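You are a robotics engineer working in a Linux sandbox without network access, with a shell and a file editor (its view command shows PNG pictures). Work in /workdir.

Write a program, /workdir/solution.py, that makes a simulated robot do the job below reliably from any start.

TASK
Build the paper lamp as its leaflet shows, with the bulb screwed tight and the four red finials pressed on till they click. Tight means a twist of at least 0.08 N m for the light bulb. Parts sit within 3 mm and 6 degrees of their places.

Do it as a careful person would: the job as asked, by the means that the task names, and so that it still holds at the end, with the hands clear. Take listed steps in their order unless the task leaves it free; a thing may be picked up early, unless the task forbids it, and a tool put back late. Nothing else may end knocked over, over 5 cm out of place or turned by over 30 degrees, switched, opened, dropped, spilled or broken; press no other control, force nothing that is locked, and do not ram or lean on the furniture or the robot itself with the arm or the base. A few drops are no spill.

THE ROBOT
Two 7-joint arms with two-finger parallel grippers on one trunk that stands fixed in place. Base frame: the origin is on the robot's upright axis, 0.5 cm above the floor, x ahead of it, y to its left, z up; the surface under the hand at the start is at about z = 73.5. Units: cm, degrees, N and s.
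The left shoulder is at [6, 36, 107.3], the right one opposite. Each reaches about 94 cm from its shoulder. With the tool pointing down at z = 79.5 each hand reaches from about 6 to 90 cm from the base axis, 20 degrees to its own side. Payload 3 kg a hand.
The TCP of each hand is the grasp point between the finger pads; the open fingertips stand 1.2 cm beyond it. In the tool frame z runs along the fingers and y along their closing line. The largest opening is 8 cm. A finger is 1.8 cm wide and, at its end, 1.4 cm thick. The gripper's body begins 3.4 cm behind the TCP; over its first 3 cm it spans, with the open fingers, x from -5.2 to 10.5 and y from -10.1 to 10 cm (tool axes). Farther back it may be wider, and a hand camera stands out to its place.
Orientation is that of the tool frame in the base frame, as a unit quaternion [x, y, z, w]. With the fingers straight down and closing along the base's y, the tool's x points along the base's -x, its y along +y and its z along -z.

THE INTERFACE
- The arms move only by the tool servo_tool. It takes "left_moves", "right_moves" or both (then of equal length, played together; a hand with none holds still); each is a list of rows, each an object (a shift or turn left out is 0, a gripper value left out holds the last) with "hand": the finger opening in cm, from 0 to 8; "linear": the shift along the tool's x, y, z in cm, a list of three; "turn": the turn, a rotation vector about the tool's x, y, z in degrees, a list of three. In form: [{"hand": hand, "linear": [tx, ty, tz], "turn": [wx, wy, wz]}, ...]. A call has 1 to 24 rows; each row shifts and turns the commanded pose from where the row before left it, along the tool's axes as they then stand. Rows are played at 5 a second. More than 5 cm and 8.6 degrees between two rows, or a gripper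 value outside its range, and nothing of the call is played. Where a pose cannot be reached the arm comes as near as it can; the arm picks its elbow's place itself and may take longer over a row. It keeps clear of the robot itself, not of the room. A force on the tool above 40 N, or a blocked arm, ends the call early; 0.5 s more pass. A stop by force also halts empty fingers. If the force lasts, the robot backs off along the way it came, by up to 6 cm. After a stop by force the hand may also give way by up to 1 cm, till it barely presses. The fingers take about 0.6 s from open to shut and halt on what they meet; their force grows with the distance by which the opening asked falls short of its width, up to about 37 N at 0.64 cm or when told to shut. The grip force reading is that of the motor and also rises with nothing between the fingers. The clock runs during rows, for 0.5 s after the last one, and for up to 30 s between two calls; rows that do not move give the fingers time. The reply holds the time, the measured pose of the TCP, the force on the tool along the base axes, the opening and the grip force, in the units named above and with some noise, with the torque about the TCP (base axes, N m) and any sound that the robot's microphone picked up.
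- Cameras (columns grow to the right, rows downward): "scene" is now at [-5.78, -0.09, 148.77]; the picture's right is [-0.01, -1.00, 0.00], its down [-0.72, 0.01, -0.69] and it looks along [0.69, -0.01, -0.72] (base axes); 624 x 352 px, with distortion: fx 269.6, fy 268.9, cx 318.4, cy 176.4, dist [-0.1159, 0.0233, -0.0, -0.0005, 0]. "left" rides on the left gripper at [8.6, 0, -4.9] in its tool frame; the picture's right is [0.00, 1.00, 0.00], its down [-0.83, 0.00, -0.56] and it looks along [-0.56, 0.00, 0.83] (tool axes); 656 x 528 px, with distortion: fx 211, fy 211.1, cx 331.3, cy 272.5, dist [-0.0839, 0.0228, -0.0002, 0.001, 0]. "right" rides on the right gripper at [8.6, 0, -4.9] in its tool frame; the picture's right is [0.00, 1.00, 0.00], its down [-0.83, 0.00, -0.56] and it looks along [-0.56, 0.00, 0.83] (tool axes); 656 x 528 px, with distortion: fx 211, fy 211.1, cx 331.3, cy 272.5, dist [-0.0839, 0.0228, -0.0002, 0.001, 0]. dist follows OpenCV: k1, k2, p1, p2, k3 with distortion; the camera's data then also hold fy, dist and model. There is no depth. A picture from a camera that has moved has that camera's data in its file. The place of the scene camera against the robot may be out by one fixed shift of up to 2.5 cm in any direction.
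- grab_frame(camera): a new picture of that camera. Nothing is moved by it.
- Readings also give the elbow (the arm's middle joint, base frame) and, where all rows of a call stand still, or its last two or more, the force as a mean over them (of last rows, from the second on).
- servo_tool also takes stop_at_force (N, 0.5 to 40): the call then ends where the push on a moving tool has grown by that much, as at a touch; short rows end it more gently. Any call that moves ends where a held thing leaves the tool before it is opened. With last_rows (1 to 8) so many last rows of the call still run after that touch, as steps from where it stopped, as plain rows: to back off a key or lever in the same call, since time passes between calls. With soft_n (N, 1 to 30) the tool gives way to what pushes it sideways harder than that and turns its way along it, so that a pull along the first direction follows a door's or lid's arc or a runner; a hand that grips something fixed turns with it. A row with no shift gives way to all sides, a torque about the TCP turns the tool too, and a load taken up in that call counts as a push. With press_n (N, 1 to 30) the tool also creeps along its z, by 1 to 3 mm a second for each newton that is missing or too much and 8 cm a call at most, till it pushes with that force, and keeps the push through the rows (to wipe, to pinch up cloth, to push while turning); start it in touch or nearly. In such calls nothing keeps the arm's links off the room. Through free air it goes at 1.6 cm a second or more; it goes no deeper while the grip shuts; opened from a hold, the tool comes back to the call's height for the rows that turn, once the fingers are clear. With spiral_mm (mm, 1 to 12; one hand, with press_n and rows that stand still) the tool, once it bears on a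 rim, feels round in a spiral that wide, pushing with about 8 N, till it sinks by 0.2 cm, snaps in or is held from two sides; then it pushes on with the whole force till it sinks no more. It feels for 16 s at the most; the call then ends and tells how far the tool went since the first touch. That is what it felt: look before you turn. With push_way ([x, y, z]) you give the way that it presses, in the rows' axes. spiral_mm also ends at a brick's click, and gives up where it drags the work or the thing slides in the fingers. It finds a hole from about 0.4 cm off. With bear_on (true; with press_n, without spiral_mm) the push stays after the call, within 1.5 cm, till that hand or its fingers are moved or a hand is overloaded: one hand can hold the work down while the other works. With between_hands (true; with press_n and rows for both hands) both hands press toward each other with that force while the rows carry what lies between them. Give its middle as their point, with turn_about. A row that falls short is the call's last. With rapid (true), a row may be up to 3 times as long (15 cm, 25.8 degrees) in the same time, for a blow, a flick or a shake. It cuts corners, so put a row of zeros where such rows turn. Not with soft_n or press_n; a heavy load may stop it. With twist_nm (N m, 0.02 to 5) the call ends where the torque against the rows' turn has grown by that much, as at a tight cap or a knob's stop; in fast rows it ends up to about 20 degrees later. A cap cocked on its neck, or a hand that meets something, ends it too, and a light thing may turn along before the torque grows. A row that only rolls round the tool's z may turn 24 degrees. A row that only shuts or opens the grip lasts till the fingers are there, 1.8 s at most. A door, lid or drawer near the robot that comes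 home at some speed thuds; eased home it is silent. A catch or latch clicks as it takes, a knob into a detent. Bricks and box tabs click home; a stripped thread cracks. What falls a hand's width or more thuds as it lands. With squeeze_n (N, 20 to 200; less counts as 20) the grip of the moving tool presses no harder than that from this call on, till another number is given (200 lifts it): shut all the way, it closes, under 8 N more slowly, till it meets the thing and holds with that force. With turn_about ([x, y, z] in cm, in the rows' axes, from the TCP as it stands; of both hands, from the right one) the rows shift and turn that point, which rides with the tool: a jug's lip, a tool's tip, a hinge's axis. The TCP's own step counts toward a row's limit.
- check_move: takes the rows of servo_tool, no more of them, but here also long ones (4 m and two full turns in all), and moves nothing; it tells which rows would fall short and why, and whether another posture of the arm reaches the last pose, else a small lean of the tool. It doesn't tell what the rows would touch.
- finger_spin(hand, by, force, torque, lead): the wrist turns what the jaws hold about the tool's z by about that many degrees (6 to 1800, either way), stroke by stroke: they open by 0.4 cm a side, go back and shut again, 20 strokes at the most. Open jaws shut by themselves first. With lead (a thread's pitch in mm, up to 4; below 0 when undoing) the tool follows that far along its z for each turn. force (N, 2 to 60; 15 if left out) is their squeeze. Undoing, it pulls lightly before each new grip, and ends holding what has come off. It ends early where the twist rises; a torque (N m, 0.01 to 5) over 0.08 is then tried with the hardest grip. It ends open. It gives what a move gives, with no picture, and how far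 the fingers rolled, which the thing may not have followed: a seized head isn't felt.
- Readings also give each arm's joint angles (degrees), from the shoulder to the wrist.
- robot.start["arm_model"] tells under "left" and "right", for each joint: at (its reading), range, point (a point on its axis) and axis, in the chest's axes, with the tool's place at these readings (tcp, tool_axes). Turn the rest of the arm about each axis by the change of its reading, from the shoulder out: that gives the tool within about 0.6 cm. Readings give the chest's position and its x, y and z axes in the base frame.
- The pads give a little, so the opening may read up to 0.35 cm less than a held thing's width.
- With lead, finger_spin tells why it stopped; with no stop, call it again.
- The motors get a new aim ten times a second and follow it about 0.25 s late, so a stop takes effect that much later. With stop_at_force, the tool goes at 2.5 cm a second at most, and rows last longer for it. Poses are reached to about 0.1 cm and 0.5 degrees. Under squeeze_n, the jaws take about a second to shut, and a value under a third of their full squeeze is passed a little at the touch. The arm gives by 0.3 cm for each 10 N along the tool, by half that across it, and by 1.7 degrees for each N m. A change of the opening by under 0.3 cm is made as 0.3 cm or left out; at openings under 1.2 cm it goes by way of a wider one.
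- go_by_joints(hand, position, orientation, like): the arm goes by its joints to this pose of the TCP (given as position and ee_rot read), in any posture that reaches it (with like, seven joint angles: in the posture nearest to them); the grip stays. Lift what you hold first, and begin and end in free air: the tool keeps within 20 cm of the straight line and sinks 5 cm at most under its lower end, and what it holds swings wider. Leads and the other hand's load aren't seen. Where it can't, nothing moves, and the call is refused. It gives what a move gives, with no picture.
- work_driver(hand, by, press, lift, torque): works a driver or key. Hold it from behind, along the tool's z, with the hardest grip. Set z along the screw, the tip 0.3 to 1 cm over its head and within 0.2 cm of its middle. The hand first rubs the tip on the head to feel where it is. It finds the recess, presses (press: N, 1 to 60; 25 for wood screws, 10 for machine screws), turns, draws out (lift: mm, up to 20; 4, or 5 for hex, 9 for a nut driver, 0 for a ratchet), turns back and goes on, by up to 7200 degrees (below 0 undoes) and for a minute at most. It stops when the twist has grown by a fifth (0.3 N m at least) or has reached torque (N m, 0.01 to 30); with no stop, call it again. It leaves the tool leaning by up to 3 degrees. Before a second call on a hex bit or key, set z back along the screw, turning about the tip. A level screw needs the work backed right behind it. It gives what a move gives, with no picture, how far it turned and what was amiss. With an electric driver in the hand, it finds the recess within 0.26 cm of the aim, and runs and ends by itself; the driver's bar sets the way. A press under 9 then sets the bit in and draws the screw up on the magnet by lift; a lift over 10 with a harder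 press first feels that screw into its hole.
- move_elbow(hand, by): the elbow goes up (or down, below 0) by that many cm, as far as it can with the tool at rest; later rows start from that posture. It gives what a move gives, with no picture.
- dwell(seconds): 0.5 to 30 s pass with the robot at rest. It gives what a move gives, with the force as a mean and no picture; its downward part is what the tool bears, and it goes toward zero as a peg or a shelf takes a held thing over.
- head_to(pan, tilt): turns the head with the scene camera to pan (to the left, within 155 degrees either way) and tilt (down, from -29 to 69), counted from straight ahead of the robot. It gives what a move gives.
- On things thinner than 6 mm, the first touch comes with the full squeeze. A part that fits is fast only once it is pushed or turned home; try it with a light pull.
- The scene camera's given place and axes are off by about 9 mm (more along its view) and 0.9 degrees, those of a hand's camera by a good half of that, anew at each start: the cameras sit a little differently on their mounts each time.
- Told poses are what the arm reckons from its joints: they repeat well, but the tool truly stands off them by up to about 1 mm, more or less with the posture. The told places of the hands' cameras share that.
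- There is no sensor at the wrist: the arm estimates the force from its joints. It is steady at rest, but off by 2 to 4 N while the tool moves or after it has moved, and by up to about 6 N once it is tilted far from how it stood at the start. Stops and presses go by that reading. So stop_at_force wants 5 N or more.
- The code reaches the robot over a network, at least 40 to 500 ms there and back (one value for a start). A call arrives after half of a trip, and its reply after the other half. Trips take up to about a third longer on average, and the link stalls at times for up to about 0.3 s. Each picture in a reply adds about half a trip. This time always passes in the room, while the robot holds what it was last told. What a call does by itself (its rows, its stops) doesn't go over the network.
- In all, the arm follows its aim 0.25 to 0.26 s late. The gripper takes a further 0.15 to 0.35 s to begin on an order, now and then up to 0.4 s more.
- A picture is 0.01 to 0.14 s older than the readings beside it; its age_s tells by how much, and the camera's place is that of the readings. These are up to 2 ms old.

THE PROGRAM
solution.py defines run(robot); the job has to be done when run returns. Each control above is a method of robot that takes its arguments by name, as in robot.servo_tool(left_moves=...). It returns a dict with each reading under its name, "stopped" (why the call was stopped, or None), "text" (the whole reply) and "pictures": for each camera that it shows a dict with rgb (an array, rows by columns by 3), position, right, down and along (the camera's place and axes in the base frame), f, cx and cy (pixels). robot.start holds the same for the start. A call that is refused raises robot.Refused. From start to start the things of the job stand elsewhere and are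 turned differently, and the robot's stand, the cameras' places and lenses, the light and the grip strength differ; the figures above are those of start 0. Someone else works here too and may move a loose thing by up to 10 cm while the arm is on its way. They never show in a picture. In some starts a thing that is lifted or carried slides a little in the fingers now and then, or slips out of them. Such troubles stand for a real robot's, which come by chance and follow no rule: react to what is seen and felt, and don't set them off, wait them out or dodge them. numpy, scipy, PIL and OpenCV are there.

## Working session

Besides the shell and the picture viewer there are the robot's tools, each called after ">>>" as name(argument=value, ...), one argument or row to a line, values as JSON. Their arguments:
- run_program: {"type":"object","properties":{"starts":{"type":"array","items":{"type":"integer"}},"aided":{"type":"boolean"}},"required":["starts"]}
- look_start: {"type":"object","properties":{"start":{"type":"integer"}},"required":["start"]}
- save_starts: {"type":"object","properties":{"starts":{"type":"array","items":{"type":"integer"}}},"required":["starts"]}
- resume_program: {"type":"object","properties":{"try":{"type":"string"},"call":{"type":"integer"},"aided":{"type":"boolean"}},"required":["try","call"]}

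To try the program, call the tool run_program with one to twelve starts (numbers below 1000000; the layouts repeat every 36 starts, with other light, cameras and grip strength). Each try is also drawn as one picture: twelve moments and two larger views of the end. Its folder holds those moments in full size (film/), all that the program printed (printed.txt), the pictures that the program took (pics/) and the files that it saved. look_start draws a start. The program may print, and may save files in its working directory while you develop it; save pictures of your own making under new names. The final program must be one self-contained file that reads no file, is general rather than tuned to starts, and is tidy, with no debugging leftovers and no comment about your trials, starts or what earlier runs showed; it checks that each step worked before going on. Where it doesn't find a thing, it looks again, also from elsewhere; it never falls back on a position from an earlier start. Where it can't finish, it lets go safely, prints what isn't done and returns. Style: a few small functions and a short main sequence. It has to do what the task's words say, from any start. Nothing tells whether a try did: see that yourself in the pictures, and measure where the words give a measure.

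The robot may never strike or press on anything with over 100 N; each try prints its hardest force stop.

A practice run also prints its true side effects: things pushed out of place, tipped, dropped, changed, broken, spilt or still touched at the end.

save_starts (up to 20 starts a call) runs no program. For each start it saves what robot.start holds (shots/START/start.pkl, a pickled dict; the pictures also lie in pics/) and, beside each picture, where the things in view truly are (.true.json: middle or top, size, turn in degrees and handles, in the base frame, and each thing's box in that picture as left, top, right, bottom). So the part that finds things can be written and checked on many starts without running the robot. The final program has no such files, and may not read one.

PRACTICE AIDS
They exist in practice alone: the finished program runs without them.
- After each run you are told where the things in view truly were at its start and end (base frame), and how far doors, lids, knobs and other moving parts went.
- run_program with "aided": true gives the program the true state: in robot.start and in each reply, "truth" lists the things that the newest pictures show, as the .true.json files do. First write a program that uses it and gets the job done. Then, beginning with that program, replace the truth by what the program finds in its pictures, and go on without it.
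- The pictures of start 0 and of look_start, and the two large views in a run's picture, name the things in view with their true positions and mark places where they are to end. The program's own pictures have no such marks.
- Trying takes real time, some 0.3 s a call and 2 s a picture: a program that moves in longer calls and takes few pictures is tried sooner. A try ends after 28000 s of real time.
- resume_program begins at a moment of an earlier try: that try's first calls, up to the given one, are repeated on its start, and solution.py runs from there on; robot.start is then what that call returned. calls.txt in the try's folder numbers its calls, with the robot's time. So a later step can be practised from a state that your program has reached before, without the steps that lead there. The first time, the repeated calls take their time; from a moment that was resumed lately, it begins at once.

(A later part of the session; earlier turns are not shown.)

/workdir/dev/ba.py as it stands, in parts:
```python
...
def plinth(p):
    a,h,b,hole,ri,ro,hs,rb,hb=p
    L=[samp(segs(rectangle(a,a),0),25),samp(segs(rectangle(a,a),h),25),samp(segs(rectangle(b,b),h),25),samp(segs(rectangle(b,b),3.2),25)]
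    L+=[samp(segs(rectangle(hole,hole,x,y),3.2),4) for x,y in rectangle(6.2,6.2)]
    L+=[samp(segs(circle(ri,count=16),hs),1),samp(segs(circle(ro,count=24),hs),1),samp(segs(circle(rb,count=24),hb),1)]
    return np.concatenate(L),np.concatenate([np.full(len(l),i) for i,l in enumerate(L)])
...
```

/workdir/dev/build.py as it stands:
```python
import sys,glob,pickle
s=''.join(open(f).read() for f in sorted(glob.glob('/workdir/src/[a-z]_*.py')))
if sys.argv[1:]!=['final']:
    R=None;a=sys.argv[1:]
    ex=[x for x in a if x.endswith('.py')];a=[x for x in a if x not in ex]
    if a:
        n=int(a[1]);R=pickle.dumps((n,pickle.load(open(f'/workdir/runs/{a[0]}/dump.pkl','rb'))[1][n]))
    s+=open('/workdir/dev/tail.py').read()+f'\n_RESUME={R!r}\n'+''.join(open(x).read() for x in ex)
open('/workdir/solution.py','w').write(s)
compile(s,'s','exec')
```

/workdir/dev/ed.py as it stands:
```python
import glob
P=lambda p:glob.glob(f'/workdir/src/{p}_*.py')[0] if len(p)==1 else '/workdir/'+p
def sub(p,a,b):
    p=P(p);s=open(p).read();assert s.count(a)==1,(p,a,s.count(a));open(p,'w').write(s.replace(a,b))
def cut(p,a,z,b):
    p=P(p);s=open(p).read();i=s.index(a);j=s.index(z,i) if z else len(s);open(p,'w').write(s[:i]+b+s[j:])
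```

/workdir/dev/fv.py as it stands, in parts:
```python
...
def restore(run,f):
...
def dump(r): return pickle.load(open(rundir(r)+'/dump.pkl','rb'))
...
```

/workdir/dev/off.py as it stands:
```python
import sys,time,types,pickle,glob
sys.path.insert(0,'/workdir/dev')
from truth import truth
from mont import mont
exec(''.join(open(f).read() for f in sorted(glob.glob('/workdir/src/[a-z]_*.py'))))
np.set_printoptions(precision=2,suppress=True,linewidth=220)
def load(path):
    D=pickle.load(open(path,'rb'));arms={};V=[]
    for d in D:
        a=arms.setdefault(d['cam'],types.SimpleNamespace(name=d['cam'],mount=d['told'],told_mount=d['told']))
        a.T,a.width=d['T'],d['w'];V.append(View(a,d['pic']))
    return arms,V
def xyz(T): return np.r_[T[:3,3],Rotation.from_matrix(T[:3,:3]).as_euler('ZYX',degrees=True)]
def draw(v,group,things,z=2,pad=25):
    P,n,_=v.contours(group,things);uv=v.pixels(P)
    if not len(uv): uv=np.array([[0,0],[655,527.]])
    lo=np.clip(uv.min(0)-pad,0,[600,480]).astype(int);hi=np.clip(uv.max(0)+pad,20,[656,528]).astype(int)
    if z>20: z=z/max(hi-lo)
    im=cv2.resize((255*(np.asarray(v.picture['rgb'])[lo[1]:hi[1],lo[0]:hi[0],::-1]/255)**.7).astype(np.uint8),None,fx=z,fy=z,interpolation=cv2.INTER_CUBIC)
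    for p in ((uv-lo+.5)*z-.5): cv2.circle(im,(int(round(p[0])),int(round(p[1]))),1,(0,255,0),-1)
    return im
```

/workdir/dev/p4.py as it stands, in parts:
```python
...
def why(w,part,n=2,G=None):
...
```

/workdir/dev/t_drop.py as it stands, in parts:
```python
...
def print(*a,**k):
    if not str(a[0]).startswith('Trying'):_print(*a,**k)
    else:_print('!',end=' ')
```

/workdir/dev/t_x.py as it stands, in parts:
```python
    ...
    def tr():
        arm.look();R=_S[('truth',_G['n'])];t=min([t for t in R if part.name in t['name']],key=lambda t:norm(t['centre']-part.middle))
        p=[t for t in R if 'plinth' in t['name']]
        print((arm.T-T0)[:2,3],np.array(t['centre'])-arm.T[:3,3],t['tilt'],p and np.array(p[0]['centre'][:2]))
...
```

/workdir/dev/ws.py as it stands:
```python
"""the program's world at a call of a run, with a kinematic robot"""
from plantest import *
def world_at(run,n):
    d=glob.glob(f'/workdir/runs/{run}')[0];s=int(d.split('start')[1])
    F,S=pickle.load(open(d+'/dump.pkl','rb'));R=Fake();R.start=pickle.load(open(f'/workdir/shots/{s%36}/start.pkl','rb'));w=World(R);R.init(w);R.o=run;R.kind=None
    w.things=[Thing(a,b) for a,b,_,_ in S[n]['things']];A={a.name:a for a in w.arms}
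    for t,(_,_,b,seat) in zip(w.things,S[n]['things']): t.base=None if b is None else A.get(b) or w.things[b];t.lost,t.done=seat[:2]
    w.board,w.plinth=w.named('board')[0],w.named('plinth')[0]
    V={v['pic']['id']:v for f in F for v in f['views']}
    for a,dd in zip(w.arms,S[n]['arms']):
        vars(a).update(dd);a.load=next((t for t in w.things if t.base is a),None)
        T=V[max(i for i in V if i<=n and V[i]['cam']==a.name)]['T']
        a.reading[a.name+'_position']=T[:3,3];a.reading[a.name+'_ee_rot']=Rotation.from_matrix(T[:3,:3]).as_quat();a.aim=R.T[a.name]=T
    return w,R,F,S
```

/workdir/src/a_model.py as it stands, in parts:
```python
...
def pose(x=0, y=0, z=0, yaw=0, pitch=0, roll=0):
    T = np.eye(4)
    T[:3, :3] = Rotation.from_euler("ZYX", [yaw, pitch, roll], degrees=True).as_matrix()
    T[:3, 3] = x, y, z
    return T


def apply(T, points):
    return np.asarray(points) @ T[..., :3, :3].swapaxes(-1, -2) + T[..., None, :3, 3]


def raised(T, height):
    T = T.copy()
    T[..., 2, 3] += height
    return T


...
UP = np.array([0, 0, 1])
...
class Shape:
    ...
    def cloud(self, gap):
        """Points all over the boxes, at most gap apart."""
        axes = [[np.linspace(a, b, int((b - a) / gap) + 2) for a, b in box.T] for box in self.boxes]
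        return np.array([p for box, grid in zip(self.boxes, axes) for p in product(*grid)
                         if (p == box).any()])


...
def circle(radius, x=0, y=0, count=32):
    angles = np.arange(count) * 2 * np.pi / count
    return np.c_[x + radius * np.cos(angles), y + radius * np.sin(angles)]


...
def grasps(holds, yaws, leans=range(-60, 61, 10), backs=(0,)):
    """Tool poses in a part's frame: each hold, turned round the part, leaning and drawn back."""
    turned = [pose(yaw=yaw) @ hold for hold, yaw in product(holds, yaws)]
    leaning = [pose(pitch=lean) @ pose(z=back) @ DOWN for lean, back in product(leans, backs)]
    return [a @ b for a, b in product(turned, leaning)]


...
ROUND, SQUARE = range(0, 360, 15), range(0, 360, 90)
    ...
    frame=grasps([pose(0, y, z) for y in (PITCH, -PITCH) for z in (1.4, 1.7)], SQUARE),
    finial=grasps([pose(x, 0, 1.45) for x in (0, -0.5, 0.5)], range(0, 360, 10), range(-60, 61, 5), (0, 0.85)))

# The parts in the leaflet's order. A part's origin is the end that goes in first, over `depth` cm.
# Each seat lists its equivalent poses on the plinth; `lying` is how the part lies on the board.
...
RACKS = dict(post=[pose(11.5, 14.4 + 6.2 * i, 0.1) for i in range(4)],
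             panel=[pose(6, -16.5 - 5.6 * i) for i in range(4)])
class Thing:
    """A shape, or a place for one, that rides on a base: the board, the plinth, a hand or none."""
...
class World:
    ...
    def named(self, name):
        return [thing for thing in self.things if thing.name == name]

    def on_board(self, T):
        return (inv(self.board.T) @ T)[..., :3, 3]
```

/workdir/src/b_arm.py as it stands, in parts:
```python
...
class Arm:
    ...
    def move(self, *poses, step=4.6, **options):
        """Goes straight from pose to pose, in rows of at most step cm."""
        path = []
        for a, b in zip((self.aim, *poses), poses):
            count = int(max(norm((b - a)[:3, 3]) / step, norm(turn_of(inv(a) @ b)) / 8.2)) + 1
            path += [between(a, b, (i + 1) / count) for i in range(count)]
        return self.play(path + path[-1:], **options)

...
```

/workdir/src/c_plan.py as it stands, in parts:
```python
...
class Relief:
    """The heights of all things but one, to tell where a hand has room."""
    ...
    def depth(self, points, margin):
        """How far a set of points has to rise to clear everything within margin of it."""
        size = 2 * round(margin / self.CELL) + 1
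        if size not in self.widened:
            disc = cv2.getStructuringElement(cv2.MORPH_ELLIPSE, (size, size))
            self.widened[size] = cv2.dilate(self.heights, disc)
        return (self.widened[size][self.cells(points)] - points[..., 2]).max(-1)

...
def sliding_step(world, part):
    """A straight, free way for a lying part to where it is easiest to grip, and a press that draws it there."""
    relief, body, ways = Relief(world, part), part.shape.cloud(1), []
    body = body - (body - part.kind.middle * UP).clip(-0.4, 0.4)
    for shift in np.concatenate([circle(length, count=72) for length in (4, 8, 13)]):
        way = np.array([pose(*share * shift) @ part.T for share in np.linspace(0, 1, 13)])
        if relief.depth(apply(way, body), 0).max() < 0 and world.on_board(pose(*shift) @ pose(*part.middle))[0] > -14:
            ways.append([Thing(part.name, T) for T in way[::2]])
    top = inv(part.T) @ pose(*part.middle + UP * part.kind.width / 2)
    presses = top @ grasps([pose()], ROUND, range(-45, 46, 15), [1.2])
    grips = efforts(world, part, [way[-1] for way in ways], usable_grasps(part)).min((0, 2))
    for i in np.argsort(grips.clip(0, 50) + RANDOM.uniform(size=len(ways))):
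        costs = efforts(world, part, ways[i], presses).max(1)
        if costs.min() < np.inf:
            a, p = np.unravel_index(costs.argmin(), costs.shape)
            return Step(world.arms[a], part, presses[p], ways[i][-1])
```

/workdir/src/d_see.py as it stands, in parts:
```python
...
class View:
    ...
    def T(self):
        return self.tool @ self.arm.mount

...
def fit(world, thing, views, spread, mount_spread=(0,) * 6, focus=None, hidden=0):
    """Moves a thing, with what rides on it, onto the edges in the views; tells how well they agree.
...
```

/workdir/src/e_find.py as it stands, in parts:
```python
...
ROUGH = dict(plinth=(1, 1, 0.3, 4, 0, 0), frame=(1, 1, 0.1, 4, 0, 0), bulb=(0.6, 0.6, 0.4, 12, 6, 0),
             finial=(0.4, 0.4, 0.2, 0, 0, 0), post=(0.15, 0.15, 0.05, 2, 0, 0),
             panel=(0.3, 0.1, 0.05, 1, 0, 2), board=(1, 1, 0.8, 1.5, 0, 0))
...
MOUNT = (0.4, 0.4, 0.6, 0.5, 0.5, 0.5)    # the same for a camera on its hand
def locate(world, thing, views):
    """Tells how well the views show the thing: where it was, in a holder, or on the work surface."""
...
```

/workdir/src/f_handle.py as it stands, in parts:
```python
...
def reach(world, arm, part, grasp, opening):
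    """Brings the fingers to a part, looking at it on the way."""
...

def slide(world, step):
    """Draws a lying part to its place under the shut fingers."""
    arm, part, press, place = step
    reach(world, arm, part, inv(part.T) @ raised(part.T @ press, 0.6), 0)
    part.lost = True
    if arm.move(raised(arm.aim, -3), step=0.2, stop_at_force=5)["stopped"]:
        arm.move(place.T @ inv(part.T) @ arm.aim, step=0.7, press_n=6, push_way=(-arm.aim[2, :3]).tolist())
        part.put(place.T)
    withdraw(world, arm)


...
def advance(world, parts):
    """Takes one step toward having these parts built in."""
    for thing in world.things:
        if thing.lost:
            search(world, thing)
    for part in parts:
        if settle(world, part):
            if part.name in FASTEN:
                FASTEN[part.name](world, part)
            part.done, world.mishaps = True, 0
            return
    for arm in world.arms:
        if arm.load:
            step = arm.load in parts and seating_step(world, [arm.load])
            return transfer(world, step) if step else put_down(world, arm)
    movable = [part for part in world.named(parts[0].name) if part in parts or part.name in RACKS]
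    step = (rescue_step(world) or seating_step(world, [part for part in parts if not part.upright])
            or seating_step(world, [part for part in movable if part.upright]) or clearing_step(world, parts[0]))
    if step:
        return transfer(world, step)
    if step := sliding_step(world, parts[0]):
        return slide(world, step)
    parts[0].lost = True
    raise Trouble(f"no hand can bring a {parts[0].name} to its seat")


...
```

```bash
cd /workdir/dev; cat > e11.py <<'E'
from ed import *
sub('f','''    reach(world, arm, part, inv(part.T) @ raised(part.T @ press, 0.6), 0)
    part.lost = True
    if arm.move(raised(arm.aim, -3)''','''    reach(world, arm, part, inv(part.T) @ raised(part.T @ press, 1.5), 0)
    if arm.move(raised(arm.aim, -3.5)''')
sub('f','        return slide(world, step)','        slide(world, step)')
E
python3 e11.py; cat > q1.py <<'E'
from ws import *
w,R,F,S=world_at('031_start110',580);p=[t for t in w.named('post') if not t.done][0];t0=time.time()
st=sliding_step(w,p);print(time.time()-t0,w.on_board(p.T),st and (w.on_board(st.place.T),st.arm.name,xyz(inv(w.board.T)@p.T@st.grasp)))
import fv
for d in sorted(glob.glob('/workdir/runs/03[01]_*')):
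    F,S=pickle.load(open(d+'/dump.pkl','rb'));w,t,V=fv.restore(d,F[0]);r=fv.fit(w,t,V,ROUGH['board']);m=[fv.fit(w,t,[v],(0,)*6,MOUNT) for v in V]
    w.plinth=fv.Thing('plinth',pose(60,0,75));l=fv.locate(w,w.plinth,V);tr=[t for t in S[('truth',4)]+S[('truth',2)] if 'plinth' in t['name']][0]
    print(d[-3:],np.array([r,*m,l]),f"{norm(w.plinth.T[:2,3]-tr['centre'][:2]):.1f}",end='; ')
E
python3 q1.py; cd ..; python3 dev/build.py 031_start110 580
```

```text
0.9982137680053711 [ 8.36 10.91  1.19] None
rt0 [0.3  0.54 0.54 0.62] 0.8; t12 [0.41 0.49 0.6  0.56] 0.1; t16 [0.45 0.51 0.65 0.67] 0.3; t24 [0.52 0.57 0.63 0.33] 2.2; rt8 [0.45 0.58 0.62 0.62] 0.8; rt9 [0.36 0.53 0.56 0.65] 0.7; 109 [0.46 0.53 0.56 0.54] 0.3; 110 [0.43 0.62 0.63 0.7 ] 0.6; 111 [0.52 0.57 0.62 0.6 ] 0.7; 113 [0.46 0.57 0.64 0.71] 0.3; 114 [0.4  0.55 0.6  0.62] 0.6; 115 [0.45 0.58 0.63 0.64] 0.5; 119 [0.4  0.54 0.65 0.65] 0.5; 121 [0.42 0.6  0.58 0.65] 0.2; 125 [0.4  0.51 0.69 0.67] 0.3; 126 [0.43 0.64 0.58 0.59] 0.4; 127 [0.41 0.58 0.67 0.65] 0.1; 128 [0.35 0.55 0.69 0.61] 0.9; 
```

```bash
cd /workdir/dev; cat > q1.py <<'E'
from ws import *
from p4 import why
w,R,F,S=world_at('031_start110',580);part=[t for t in w.named('post') if not t.done][0]
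relief, body = Relief(w, part), part.shape.cloud(1)
body = body - (body - part.kind.middle * UP).clip(-0.4, 0.4)
d=relief.depth(apply(part.T,body)[:,None],0);print(d.max(),body[d.argmax()],w.on_board(pose(*part.middle)))
print([sum(relief.depth(apply(np.array([pose(*s*shift)@part.T for s in np.linspace(0,1,13)]),body),0).max()<0 for shift in circle(l,count=72)) for l in (2,4,8,13)])
for z in -6,-3,0,3,6:
    top = inv(part.T) @ pose(*part.middle +z*part.T[:3,2]+ UP * part.kind.width / 2)
    print(z);why(w,part,1,top @ grasps([pose()], ROUND, range(-45, 46, 15), [1.2]))
E
python3 q1.py
```

```text
-0.3868508158927284 [-0.8 -0.8  1.8] [-0.53 10.66  1.19]
[np.int64(5), np.int64(2), np.int64(1), np.int64(1)]
-6
   l ok5  x,z [-0.14 -0.96  0.26 -0.04 -0.26 -0.97] span 57.8,58.0 bend 0.69,0.88 roll 85
-3
   l ok4  x,z [ 0.11 -0.96  0.26  0.03 -0.26 -0.97] span 53.9,53.9 bend 0.57,0.81 roll 98
0
   l ok1  x,z [ 0.12  0.86 -0.5  -0.07 -0.49 -0.87] span 52.8,51.9 bend 0.48,0.71 roll -119
3
   l ok1  x,z [ 0.12  0.86 -0.5  -0.07 -0.49 -0.87] span 50.3,49.2 bend 0.43,0.69 roll -121
6
   l ok3  x,z [-0.14 -0.96  0.26 -0.04 -0.26 -0.97] span 47.4,47.3 bend 0.51,0.80 roll 81
```

```bash
cd /workdir/dev; cat > e11.py <<'E'
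from ed import *
cut('c','    top = inv(part.T) @ pose(*part.middle + UP','    grips = efforts','''    spots = part.middle + np.outer((-6, 0, 6) if part.name in RACKS else 0, part.T[:3, 2])
    presses = np.concatenate([inv(part.T) @ pose(*spot + UP * part.kind.width / 2) @ PRESSES for spot in spots])
''')
sub('a','''# The parts in the leaflet's order''','''PRESSES = grasps([pose()], ROUND, range(-45, 46, 15), [1.2])    # with the fingertips on a spot

# The parts in the leaflet's order''')
sub('a','''(0, 0.85)))

PRESSES''','''(0, 0.85)))
PRESSES''')
E
python3 e11.py; cat > q1.py <<'E'
from ws import *
w,R,F,S=world_at('031_start110',580);p=[t for t in w.named('post') if not t.done][0];t0=time.time()
st=sliding_step(w,p);print(time.time()-t0,w.on_board(p.T),st and (w.on_board(st.place.T),st.arm.name,xyz(inv(w.board.T)@p.T@st.grasp)))
E
python3 q1.py; cd ..; python3 dev/build.py 031_start110 580
```

```text
0.4887683391571045 [ 8.36 10.91  1.19] (array([-4.63, 10.5 ,  1.19]), 'right', array([ -6.82,  10.61,   3.55, 156.84,  15.  , 180.  ]))
```

```bash
cd /workdir; ls; ls runs | tail -5; wc -l src/*.py solution.py; tail -5 solution.py
```

```text
dev
pics
runs
shots
solution.py
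src
start0
031_start127
031_start128
032_start110
033_start110
034_start121
   277 src/a_model.py
   136 src/b_arm.py
   277 src/c_plan.py
   260 src/d_see.py
   130 src/e_find.py
   249 src/f_handle.py
  1393 solution.py
  2722 total
    except Exception as e: _log(_tb.format_exc());print('\nEXC',repr(e)[:200],[f'{f.name}:{f.lineno}' for f in _tb.extract_tb(e.__traceback__)][-4:])
    print(f"END calls {_G['n']} clock {_G['clock']:.0f} cpu {_time.process_time()-t0:.0f}")
    _pk.dump((_F,_S),open('dump.pkl','wb'))

_RESUME=b'\x80\x04\x95\x8c\x0f\x00\x00\x00\x00\x00\x00MD\x02}\x94(\x8c\x06things\x94]\x94((\x8c\x05board\x94\x8c\x16numpy._core.multiarray\x94\x8c\x0c_reconstruct\x94\x93\x94\x8c\x05numpy\x94\x8c\x07ndarray\x94\x93\x94K\x00\x85\x94C\x01b\x94\x87\x94R\x94(K\x01K\x04K\x04\x86\x94h\x07\x8c\x05dtype\x94\x93\x94\x8c\x02f8\x94\x89\x88\x87\x94R\x94(K\x03\x8c\x01<\x94NNNJ\xff\xff\xff\xffJ\xff\xff\xff\xffK\x00t\x94b\x89C\x80\xbeh.\xe6\xc2\xc5\xef?\x1e8(\x08\xaex\xbe?\x00\x00\x00\x00\x00\x00\x00\x00\xe1\xc6\r\xb0\x01UL@\'8(\x08\xaex\xbe\xbf\xb8h.\xe6\xc2\xc5\xef?\x00\x00\x00\x00\x00\x00\x00\x00\xd5\x90\x1b]\xb9F!\xc0\x00\x00\x00\x00\x00\x00\x00\x00\x00\x00\x00\x00\x00\x00\x00\x00\xf5\xff\xff\xff\xff\xff\xef?4v\xf6K\xaf\xf5R@\x00\x00\x00\x00\x00\x00\x00\x00\x00\x00\x00\x00\x00\x00\x00\x00\x00\x00\x00\x00\x00\x00\x00\x00\x00\x00\x00\x00\x00\x00\xf0?\x94t\x94bN\x89\x89\x86\x94t\x94(\x8c\x04wall\x94h\x06h\tK\x00\x85\x94h\x0b\x87\x94R\x94(K\x01K\x04K\x04\x86\x94h\x13\x89C\x80\x00\x00\x00\x00\x00\x00\xf0?\x00\x00\x00\x00\x00\x00\x00\x00\x00\x00\x00\x00\x00\x00\x00\x00\x00\x00\x00\x00\x00\x00\x00\x00\x00\x00\x00\x00\x00\x00\x00\x00\x00\x00\x00\x00\x00\x00\xf0?\x00\x00\x00\x00\x00\x00\x00\x00\x00\x00\x00\x00\x00\x00\x00\x00\x00\x00\x00\x00\x00\x00\x00\x00\x00\x00\x00\x00\x00\x00\x00\x00\x00\x00\x00\x00\x00\x00\xf0?\x00\x00\x00\x00\x00\x00\x00\x00\x00\x00\x00\x00\x00\x00\x00\x00\x00\x00\x00\x00\x00\x00\x00\x00\x00\x00\x00\x00\x00\x00\x00\x00\x00\x00\x00\x00\x00\x00\xf0?\x94t\x94bK\x00\x89\x89\x86\x94t\x94(\x8c\x04post\x94h\x06h\tK\x00\x85\x94h\x0b\x87\x94R\x94(K\x01K\x04K\x04\x86\x94h\x13\x89C\x80\x00\x00\x00\x00\x00\x00\xf0\xbf\xdcQ\xe9Vh&\xa3\xbc\x00\x00\x00\x00\x00\x00\x00\x00\xd0\xcc\xcc\xcc\xcc\xcc\x18@T\x8f\x9fe\xdf`\x9d<\xff\xff\xff\xff\xff\xff\xef\xbf\x00\x00\x00\x00\x00\x00\x00\x00\xcc\xcc\xcc\xcc\xcc\xcc\x18@\x00\x00\x00\x00\x00\x00\x00\x00\x00\x00\x00\x0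0\x00\x00\x00\x00\x00\x00\x00\x00\x00\x00\xf0?\x00\xcd\xcc\xcc\xcc\xcc\xfc?\x00\x00\x00\x00\x00\x00\x00\x00\x00\x00\x00\x00\x00\x00\x00\x00\x00\x00\x00\x00\x00\x00\x00\x00\x00\x00\x00\x00\x00\x00\xf0?\x94t\x94bK\x0b\x89\x88\x86\x94t\x94(h#h\x06h\tK\x00\x85\x94h\x0b\x87\x94R\x94(K\x01K\x04K\x04\x86\x94h\x13\x89C\x80\xb6\x85\xec\x85R&\xb7\xbf<\x19O\x8c\xa5\xf9\xac<\xf3\xa9\x0c\xddo\xde\xef\xbf\x95\x8b\xec\x16\xfd\x90P@\xf0\xa9\x0c\xddo\xde\xef\xbfT\x1d\xe5\x16\x9da\xb1\xbc\xbd\x85\xec\x85R&\xb7?[\x9d\xf8=\xa0<\xf3?\xf5\xff\xff\xff\xff\xff\xaf\xbc\xf5\xff\xff\xff\xff\xff\xef?\xf5\xff\xff\xff\xff\xff\xaf<_\xdf\x1f\x9d\xa4AS@\x00\x00\x00\x00\x00\x00\x00\x00\x00\x00\x00\x00\x00\x00\x00\x00\x00\x00\x00\x00\x00\x00\x00\x00\x00\x00\x00\x00\x00\x00\xf0?\x94t\x94bN\x88\x89\x86\x94t\x94(h#h\x06h\tK\x00\x85\x94h\x0b\x87\x94R\x94(K\x01K\x04K\x04\x86\x94h\x13\x89C\x80\\\xff\x1cK\xcd\x0f\xb0<\x00\x00\x00\x00\x00\x00\xf0\xbf\x00\x00\x00\x00\x00\x00\x00\x00\xc8\xcc\xcc\xcc\xcc\xcc\x18@\x00\x00\x00\x00\x00\x00\xf0?f\xef\xd1\x94\x86\xed\xae<\x00\x00\x00\x00\x00\x00\x00\x00\xce\xcc\xcc\xcc\xcc\xcc\x18\xc0\x00\x00\x00\x00\x00\x00\x00\x00\x00\x00\x00\x00\x00\x00\x00\x00\x00\x00\x00\x00\x00\x00\xf0?\x00\xcd\xcc\xcc\xcc\xcc\xfc?\x00\x00\x00\x00\x00\x00\x00\x00\x00\x00\x00\x00\x00\x00\x00\x00\x00\x00\x00\x00\x00\x00\x00\x00\x00\x00\x00\x00\x00\x00\xf0?\x94t\x94bK\x0b\x89\x88\x86\x94t\x94(h#h\x06h\tK\x00\x85\x94h\x0b\x87\x94R\x94(K\x01K\x04K\x04\x86\x94h\x13\x89C\x80\xaa\'\x9biR\x87\xb0\xbc\x00\x00\x00\x00\x00\x00\xf0?\x00\x00\x00\x00\x00\x00\x00\x00\xd0\xcc\xcc\xcc\xcc\xcc\x18\xc0\x00\x00\x00\x00\x00\x00\xf0\xbf\x1c\xa3x\xb50}\xaf\xbc\x00\x00\x00\x00\x00\x00\x00\x00\xce\xcc\xcc\xcc\xcc\xcc\x18@\x00\x00\x00\x00\x00\x00\x00\x00\x00\x00\x00\x00\x00\x00\x00\x00\x00\x00\x00\x00\x00\x00\xf0?\x00\xcd\xcc\xcc\xcc\xcc\xfc?\x00\x00\x00\x00\x00\x00\x00\x00\x00\x00\x00\x00\x00\x00\x00\x00\x00\x00\x00\x00\x00\x00\x00\x00\x00\x00\x00\x00\x00\x00\xf0?\x94t\x94bK\x0b\x89\x88\x86\x94t\x94(\x8c\x05panel\x94h\x06h\tK\x00\x85\x94h\x0b\x87\x94R\x94(K\x01K\x04K\x04\x86\x94h\x13\x89C\x80w\xa6V\xf3\xf6\xff\xef?\xcc\x1d\xa3\x90\x05\rh?-}\xbb\xa6\xfc&\x1b\xbf\xd0:\xce\x8b\x9a\xf2\x17@\x01\xcdZq\xd9\x10h\xbfYC8k%\xfb\xef?\xed\xf4\x81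)\xe7\x8e\xa1\xbf\xff\x8c\xc9\xf5\xde\x8b0\xc0\x8ay4;+\xc7\xc7>\xaf,#h\xec\x8e\xa1?\x0fl\\v.\xfb\xef?\x00\xd0Tr\xcc\x7f\x96\xbf\x00\x00\x00\x00\x00\x00\x00\x00\x00\x00\x00\x00\x00\x00\x00\x00\x00\x00\x00\x00\x00\x00\x00\x00\x00\x00\x00\x00\x00\x00\xf0?\x94t\x94bK\x00\x89\x89\x86\x94t\x94(hDh\x06h\tK\x00\x85\x94h\x0b\x87\x94R\x94(K\x01K\x04K\x04\x86\x94h\x13\x89C\x80\xcd\x13C+\xf3\xff\xef?\xb1\x7f\xc2X\xdd\xa3l?\xb5\xc5\xeeb\xc6\xce\x1e\xbf\x18\xf9\xe9\x0bt\xe8\x17@\xb2kz\x81\x01\xa8l\xbf\xe0n\xa8\x13P\xfb\xef?D\xf4z#\x809\xa1\xbf\xb0j*\xaf>*6\xc0\xa2\xf5\xef\xf7J\x8a\x85\xbe\xb2\x92\xbe\x06\x879\xa1?8\xf5\x8b\xe6\\\xfb\xef?\x00\xc0\x0c\xe1j4p\xbf\x00\x00\x00\x00\x00\x00\x00\x00\x00\x00\x00\x00\x00\x00\x00\x00\x00\x00\x00\x00\x00\x00\x00\x00\x00\x00\x00\x00\x00\x00\xf0?\x94t\x94bK\x00\x89\x89\x86\x94t\x94(hDh\x06h\tK\x00\x85\x94h\x0b\x87\x94R\x94(K\x01K\x04K\x04\x86\x94h\x13\x89C\x80\xb4\xa6\xd7\'\xff\xff\xef?B\xe1\x02E_dM?\x91\x89\xa6\x81\xe3s\xfb\xbe\x00\xad\x05\xb8\x1b\xe7\x17@SoE9\x8cgM\xbf\x0bdM\xe4\xd0\xfb\xef?\x8f\x0f5l\xf8Z\xa0\xbf\xadb\x90\x92\x93\xc4;\xc0Pl\xac\xe1|\xd9\xc4\xbeH?\x89\xc7\xf8Z\xa0?Lqb\xbc\xd1\xfb\xef?\x00H\xe0-\xbfN\xa1\xbf\x00\x00\x00\x00\x00\x00\x00\x00\x00\x00\x00\x00\x00\x00\x00\x00\x00\x00\x00\x00\x00\x00\x00\x00\x00\x00\x00\x00\x00\x00\xf0?\x94t\x94bK\x00\x89\x89\x86\x94t\x94(hDh\x06h\tK\x00\x85\x94h\x0b\x87\x94R\x94(K\x01K\x04K\x04\x86\x94h\x13\x89C\x8055\x19{\xff\xff\xef?\x90\x0c\xc1G\xf3\x0bG?"z\xb2EF\x9f\xf5\xbe8y\x04\x1fb\xe7\x17@P\xccK\xa6l\x0eG\xbf\x8e\xbfBzM\xfb\xef?\x80\x95\x7f\xf7\x1cU\xa1\xbf[#X\xac\xc3\xab@\xc0\x11]\xfa\xab\x8f\xd9\xca\xbe@I%,\x1dU\xa1?j\x1c\x1f\xffM\xfb\xef?\x00\x80\nh\xce.\x82\xbf\x00\x00\x00\x00\x00\x00\x00\x00\x00\x00\x00\x00\x00\x00\x00\x00\x00\x00\x00\x00\x00\x00\x00\x00\x00\x00\x00\x00\x00\x00\xf0?\x94t\x94bK\x00\x89\x89\x86\x94t\x94(\x8c\x07leaflet\x94h\x06h\tK\x00\x85\x94h\x0b\x87\x94R\x94(K\x01K\x04K\x04\x86\x94h\x13\x89C\x80\xfe\xd2K\x12\xad-\xdc?\xc4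 \x8f\xe9\xe85\xcf?/\xc31v\xd1\xa6\xeb\xbfm\xce\xd4\xb5\xc1\xe1S@"PB\xb1\xafV\xbc\xbf\xd2\xc8\x00P\xbe\x08\xef?X\xcdF\xd0\x0f\xcf\xcb?H\xd7cy(v$\xc0f,=\x1d \x83\xec?\x00\x00\x00\x00\x00\x00\x00\x00\xfd\xddD+.\x0e\xdd?\xadk\x1e\xd42\xc1R@\x00\x00\x00\x00\x00\x00\x00\x00\x00\x00\x00\x00\x00\x00\x00\x00\x00\x00\x00\x00\x00\x00\x00\x00\x00\x00\x00\x00\x00\x00\xf0?\x94t\x94bN\x89\x89\x86\x94t\x94(\x8c\x06plinth\x94h\x06h\tK\x00\x85\x94h\x0b\x87\x94R\x94(K\x01K\x04K\x04\x86\x94h\x13\x89C\x80\xf4T\xb3c\xab\xc7\xef?\xf8\xc1tYE\xf8\xbd?\x00\x00\x00\x00\x00\x00\x00\x00\n}<X\xb7ON@\xfc\xc1tYE\xf8\xbd\xbf0U\xb3c\xab\xc7\xef?\x00\x00\x00\x00\x00\x00\x00\x00g<\xa0\xb2\xfc\xcc!\xc0\x00\x00\x00\x00\x00\x00\x00\x00\x00\x00\x00\x00\x00\x00\x00\x00\xd3\xff\xff\xff\xff\xff\xef?\x95\xda\xe9\x00\x92\xfbR@\x00\x00\x00\x00\x00\x00\x00\x00\x00\x00\x00\x00\x00\x00\x00\x00\x00\x00\x00\x00\x00\x00\x00\x00\x00\x00\x00\x00\x00\x00\xf0?\x94t\x94bN\x89\x89\x86\x94t\x94(\x8c\x05frame\x94h\x06h\tK\x00\x85\x94h\x0b\x87\x94R\x94(K\x01K\x04K\x04\x86\x94h\x13\x89C\x803\xc9\xdb\xf4D\xf8\xef?<\xe06\xc8\xeb<\xa6?\x00\x00\x00\x00\x00\x00\x00\x002x\xe7\xd2\xefuJ@9\xe06\xc8\xeb<\xa6\xbf,\xc9\xdb\xf4D\xf8\xef?\x00\x00\x00\x00\x00\x00\x00\x00\xd7\x04i\xe8!\xc99@\x00\x00\x00\x00\x00\x00\x00\x00\x00\x00\x00\x00\x00\x00\x00\x00\xfa\xff\xff\xff\xff\xff\xef?\xb1\xaa\x1e\xb8\x05\xefR@\x00\x00\x00\x00\x00\x00\x00\x00\x00\x00\x00\x00\x00\x00\x00\x00\x00\x00\x00\x00\x00\x00\x00\x00\x00\x00\x00\x00\x00\x00\xf0?\x94t\x94bN\x89\x89\x86\x94t\x94(\x8c\x04bulb\x94h\x06h\tK\x00\x85\x94h\x0b\x87\x94R\x94(K\x01K\x04K\x04\x86\x94h\x13\x89C\x80\x00\x00\x00\x00\x00\x00\xf0?\x00\x00\x00\x00\x00\x00\x00\x00\x00\x00\x00\x00\x00\x00\x00\x00\x00\x00\x00\x00\x00\x00\x00\x00\x00\x00\x00\x00\x00\x00\x00\x00\x00\x00\x00\x00\x00\x00\xf0?\x00\x00\x00\x00\x00\x00\x00\x00\x00\x00\x00\x00\x00\x00\x00\x00\x00\x00\x00\x00\x00\x00\x00\x00\x00\x00\x00\x00\x00\x00\x00\x00\x00\x00\x00\x00\x00\x00\xf0?\x9a\x99\x99\x99\x99\x99\r@\x00\x00\x00\x00\x00\x00\x00\x00\x00\x00\x00\x00\x00\x00\x00\x00\x00\x00\x00\x00\x00\x00\x00\x00\x00\x00\x00\x00\x00\x00\xf0?\x94t\x94bK\x0b\x89\x88\x86\x94t\x94(\x8c\x06finial\x94h\x06h\tK\x00\x85\x94h\x0b\x87\x94R\x94(K\x01K\x04K\x04\x86\x94h\x13\x89C\x80\xf2ZY\x93R\xc7\xef?[\xcb1g\xc7\x0f\xbe?\x00\x00\x00\x00\x00\x00\x00\x00\x93\xa2\x06Id\x0cH@`\xcb1g\xc7\x0f\xbe\xbf\xebZY\x93R\xc7\xef?\x00\x00\x00\x00\x00\x00\x00\x00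\xae\xdc\x99\x99\xe2\xe8?\xc0\x00\x00\x00\x00\x00\x00\x00\x00\x00\x00\x00\x00\x00\x00\x00\x00\xfb\xff\xff\xff\xff\xff\xef?$\xc5\x86}\x9b\xf3R@\x00\x00\x00\x00\x00\x00\x00\x00\x00\x00\x00\x00\x00\x00\x00\x00\x00\x00\x00\x00\x00\x00\x00\x00\x00\x00\x00\x00\x00\x00\xf0?\x94t\x94bN\x89\x89\x86\x94t\x94(h\x89h\x06h\tK\x00\x85\x94h\x0b\x87\x94R\x94(K\x01K\x04K\x04\x86\x94h\x13\x89C\x80\xf2ZY\x93R\xc7\xef?[\xcb1g\xc7\x0f\xbe?\x00\x00\x00\x00\x00\x00\x00\x00\xad\x1clwfoE@`\xcb1g\xc7\x0f\xbe\xbf\xebZY\x93R\xc7\xef?\x00\x00\x00\x00\x00\x00\x00\x00\x1d7\x89\xbd\'J3\xc0\x00\x00\x00\x00\x00\x00\x00\x00\x00\x00\x00\x00\x00\x00\x00\x00\xfb\xff\xff\xff\xff\xff\xef?\r\xee4)\xd1\xf2R@\x00\x00\x00\x00\x00\x00\x00\x00\x00\x00\x00\x00\x00\x00\x00\x00\x00\x00\x00\x00\x00\x00\x00\x00\x00\x00\x00\x00\x00\x00\xf0?\x94t\x94bN\x89\x89\x86\x94t\x94(h\x89h\x06h\tK\x00\x85\x94h\x0b\x87\x94R\x94(K\x01K\x04K\x04\x86\x94h\x13\x89C\x80\xf2ZY\x93R\xc7\xef?[\xcb1g\xc7\x0f\xbe?\x00\x00\x00\x00\x00\x00\x00\x009\x85@d\x8e\x8dB@`\xcb1g\xc7\x0f\xbe\xbf\xebZY\x93R\xc7\xef?\x00\x00\x00\x00\x00\x00\x00\x00\xd8\x9bW\xbd\x1a\x97@\xc0\x00\x00\x00\x00\x00\x00\x00\x00\x00\x00\x00\x00\x00\x00\x00\x00\xfb\xff\xff\xff\xff\xff\xef?>%\xca\x82\xd5\xf3R@\x00\x00\x00\x00\x00\x00\x00\x00\x00\x00\x00\x00\x00\x00\x00\x00\x00\x00\x00\x00\x00\x00\x00\x00\x00\x00\x00\x00\x00\x00\xf0?\x94t\x94bN\x89\x89\x86\x94t\x94(h\x89h\x06h\tK\x00\x85\x94h\x0b\x87\x94R\x94(K\x01K\x04K\x04\x86\x94h\x13\x89C\x80\xf2ZY\x93R\xc7\xef?X\xcb1g\xc7\x0f\xbe?\x00\x00\x00\x00\x00\x00\x00\x00\x17P\xb0+\xf3\xb2P@]\xcb1g\xc7\x0f\xbe\xbf\xebZY\x93R\xc7\xef?\x00\x00\x00\x00\x00\x00\x00\x00W\x9cn\xb3\xc9#C\xc0\x00\x00\x00\x00\x00\x00\x00\x00\x00\x00\x00\x00\x00\x00\x00\x00\xfb\xff\xff\xff\xff\xff\xef?\xc1\xb5\xa6Z@\xf4R@\x00\x00\x00\x00\x00\x00\x00\x00\x00\x00\x00\x00\x00\x00\x00\x00\x00\x00\x00\x00\x00\x00\x00\x00\x00\x00\x00\x00\x00\x00\xf0?\x94t\x94bN\x89\x89\x86\x94t\x94e\x8c\x04arms\x94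]\x94(}\x94(\x8c\x07opening\x94G@\nffffff\x8c\x06parked\x94\x89\x8c\ntold_mount\x94h\x06h\tK\x00\x85\x94h\x0b\x87\x94R\x94(K\x01K\x04K\x04\x86\x94h\x13\x89C\x80\xb9j\xa1/\xa5\x9d$>1K\x18\xcf\xfau\xea\xbf\x0b\x97M\x19^\xfe\xe1\xbf0\x16\xb7C\xf4V!@\x0fj>\x84\x02\x00\xf0?K\xf6u\x00HZ??\xa4\x07V\x94\x19\x9eD\xbf\x00Y\xfb \xddp\xb6\xbf\x15\x8f\x85\x12\xe86J?>\x9a\xc7c`\xfe\xe1\xbf\\\xb6\xa5u\xf5u\xea?\xa0\xaa5\xe9T\\\x13\xc0\x00\x00\x00\x00\x00\x00\x00\x00\x00\x00\x00\x00\x00\x00\x00\x00\x00\x00\x00\x00\x00\x00\x00\x00\x00\x00\x00\x00\x00\x00\xf0?\x94t\x94b\x8c\x05mount\x94h\x06h\tK\x00\x85\x94h\x0b\x87\x94R\x94(K\x01K\x04K\x04\x86\x94h\x13\x89C\x80D\x87\xc3\x0f\x17$1?\xf5\x17\xaf\xe5aG\xea\xbf\x0c\xeb59(B\xe2\xbfyyp\x85)\xb4"@^\x9a\xa6\x06\xe0\xff\xef?I\x9b\x05C\xcf\xefi\xbf\xf3\x99\x97\x89\xb4\xd7t?E9\x03\xaa\x7f\xd9\xd8?J\xa1l\xbf\xc0xx\xbf\xb7\xf8\xe77\x18B\xe2\xbf\xc07\xae\x86<G\xea?^\xea\xfbH\x87\xdb\x13\xc0\x00\x00\x00\x00\x00\x00\x00\x00\x00\x00\x00\x00\x00\x00\x00\x00\x00\x00\x00\x00\x00\x00\x00\x00\x00\x00\x00\x00\x00\x00\xf0?\x94t\x94bu}\x94(h\xadG@\x12\n=p\xa3\xd7\nh\xae\x88h\xafh\x06h\tK\x00\x85\x94h\x0b\x87\x94R\x94(K\x01K\x04K\x04\x86\x94h\x13\x89C\x80\x7f\x07\x9c\x0f\xf9TU\xbf$\x93\xbe\xfe\xd8p\xea\xbfb\x82G\xdbZ\x05\xe2\xbf\x08kB\xae\xb3G!@\x00\x00\x00\x00\x00\x00\xf0?a2U0*\xa9C\xbf\xfa~j\xbct\x93X\xbf\x00\x10\xaeG\xe1z\x84?\xbciX\xf3cWP?c\x82G\xdbZ\x05\xe2\xbf&\x93\xbe\xfe\xd8p\xea?\x00\x9e\xf8\x14\t\r\x14\xc0\x00\x00\x00\x00\x00\x00\x00\x00\x00\x00\x00\x00\x00\x00\x00\x00\x00\x00\x00\x00\x00\x00\x00\x00\x00\x00\x00\x00\x00\x00\xf0?\x94t\x94bh\xb6h\x06h\tK\x00\x85\x94h\x0b\x87\x94R\x94(K\x01K\x04K\x04\x86\x94h\x13\x89C\x80\x139\xe95I\xd3{?\xdf\x89\xd6\x1d4x\xea\xbfO U,8\xfa\xe1\xbf\xb0\x90z\xb2\x1dy\x1f@\x1e\xf6c\xb1\xc8\xff\xef?\x1a-\xf4G\x89\x10~?t\xfc>|\x84\xecS?}1\x14\xab\xf1\xe0\xa6?\xc4\x14\xbe\xf4DSj?y>\x9a\xbc$\xfa\xe1\xbf\xc3:\xae\xd6mx\xea?\x90mB+\\\x05\x12\xc0\x00\x00\x00\x00\x00\x00\x00\x00\x00\x00\x00\x00\x00\x00\x00\x00\x00\x00\x00\x00\x00\x00\x00\x00\x00\x00\x00\x00\x00\x00\xf0?\x94t\x94bueu\x86\x94.'
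```

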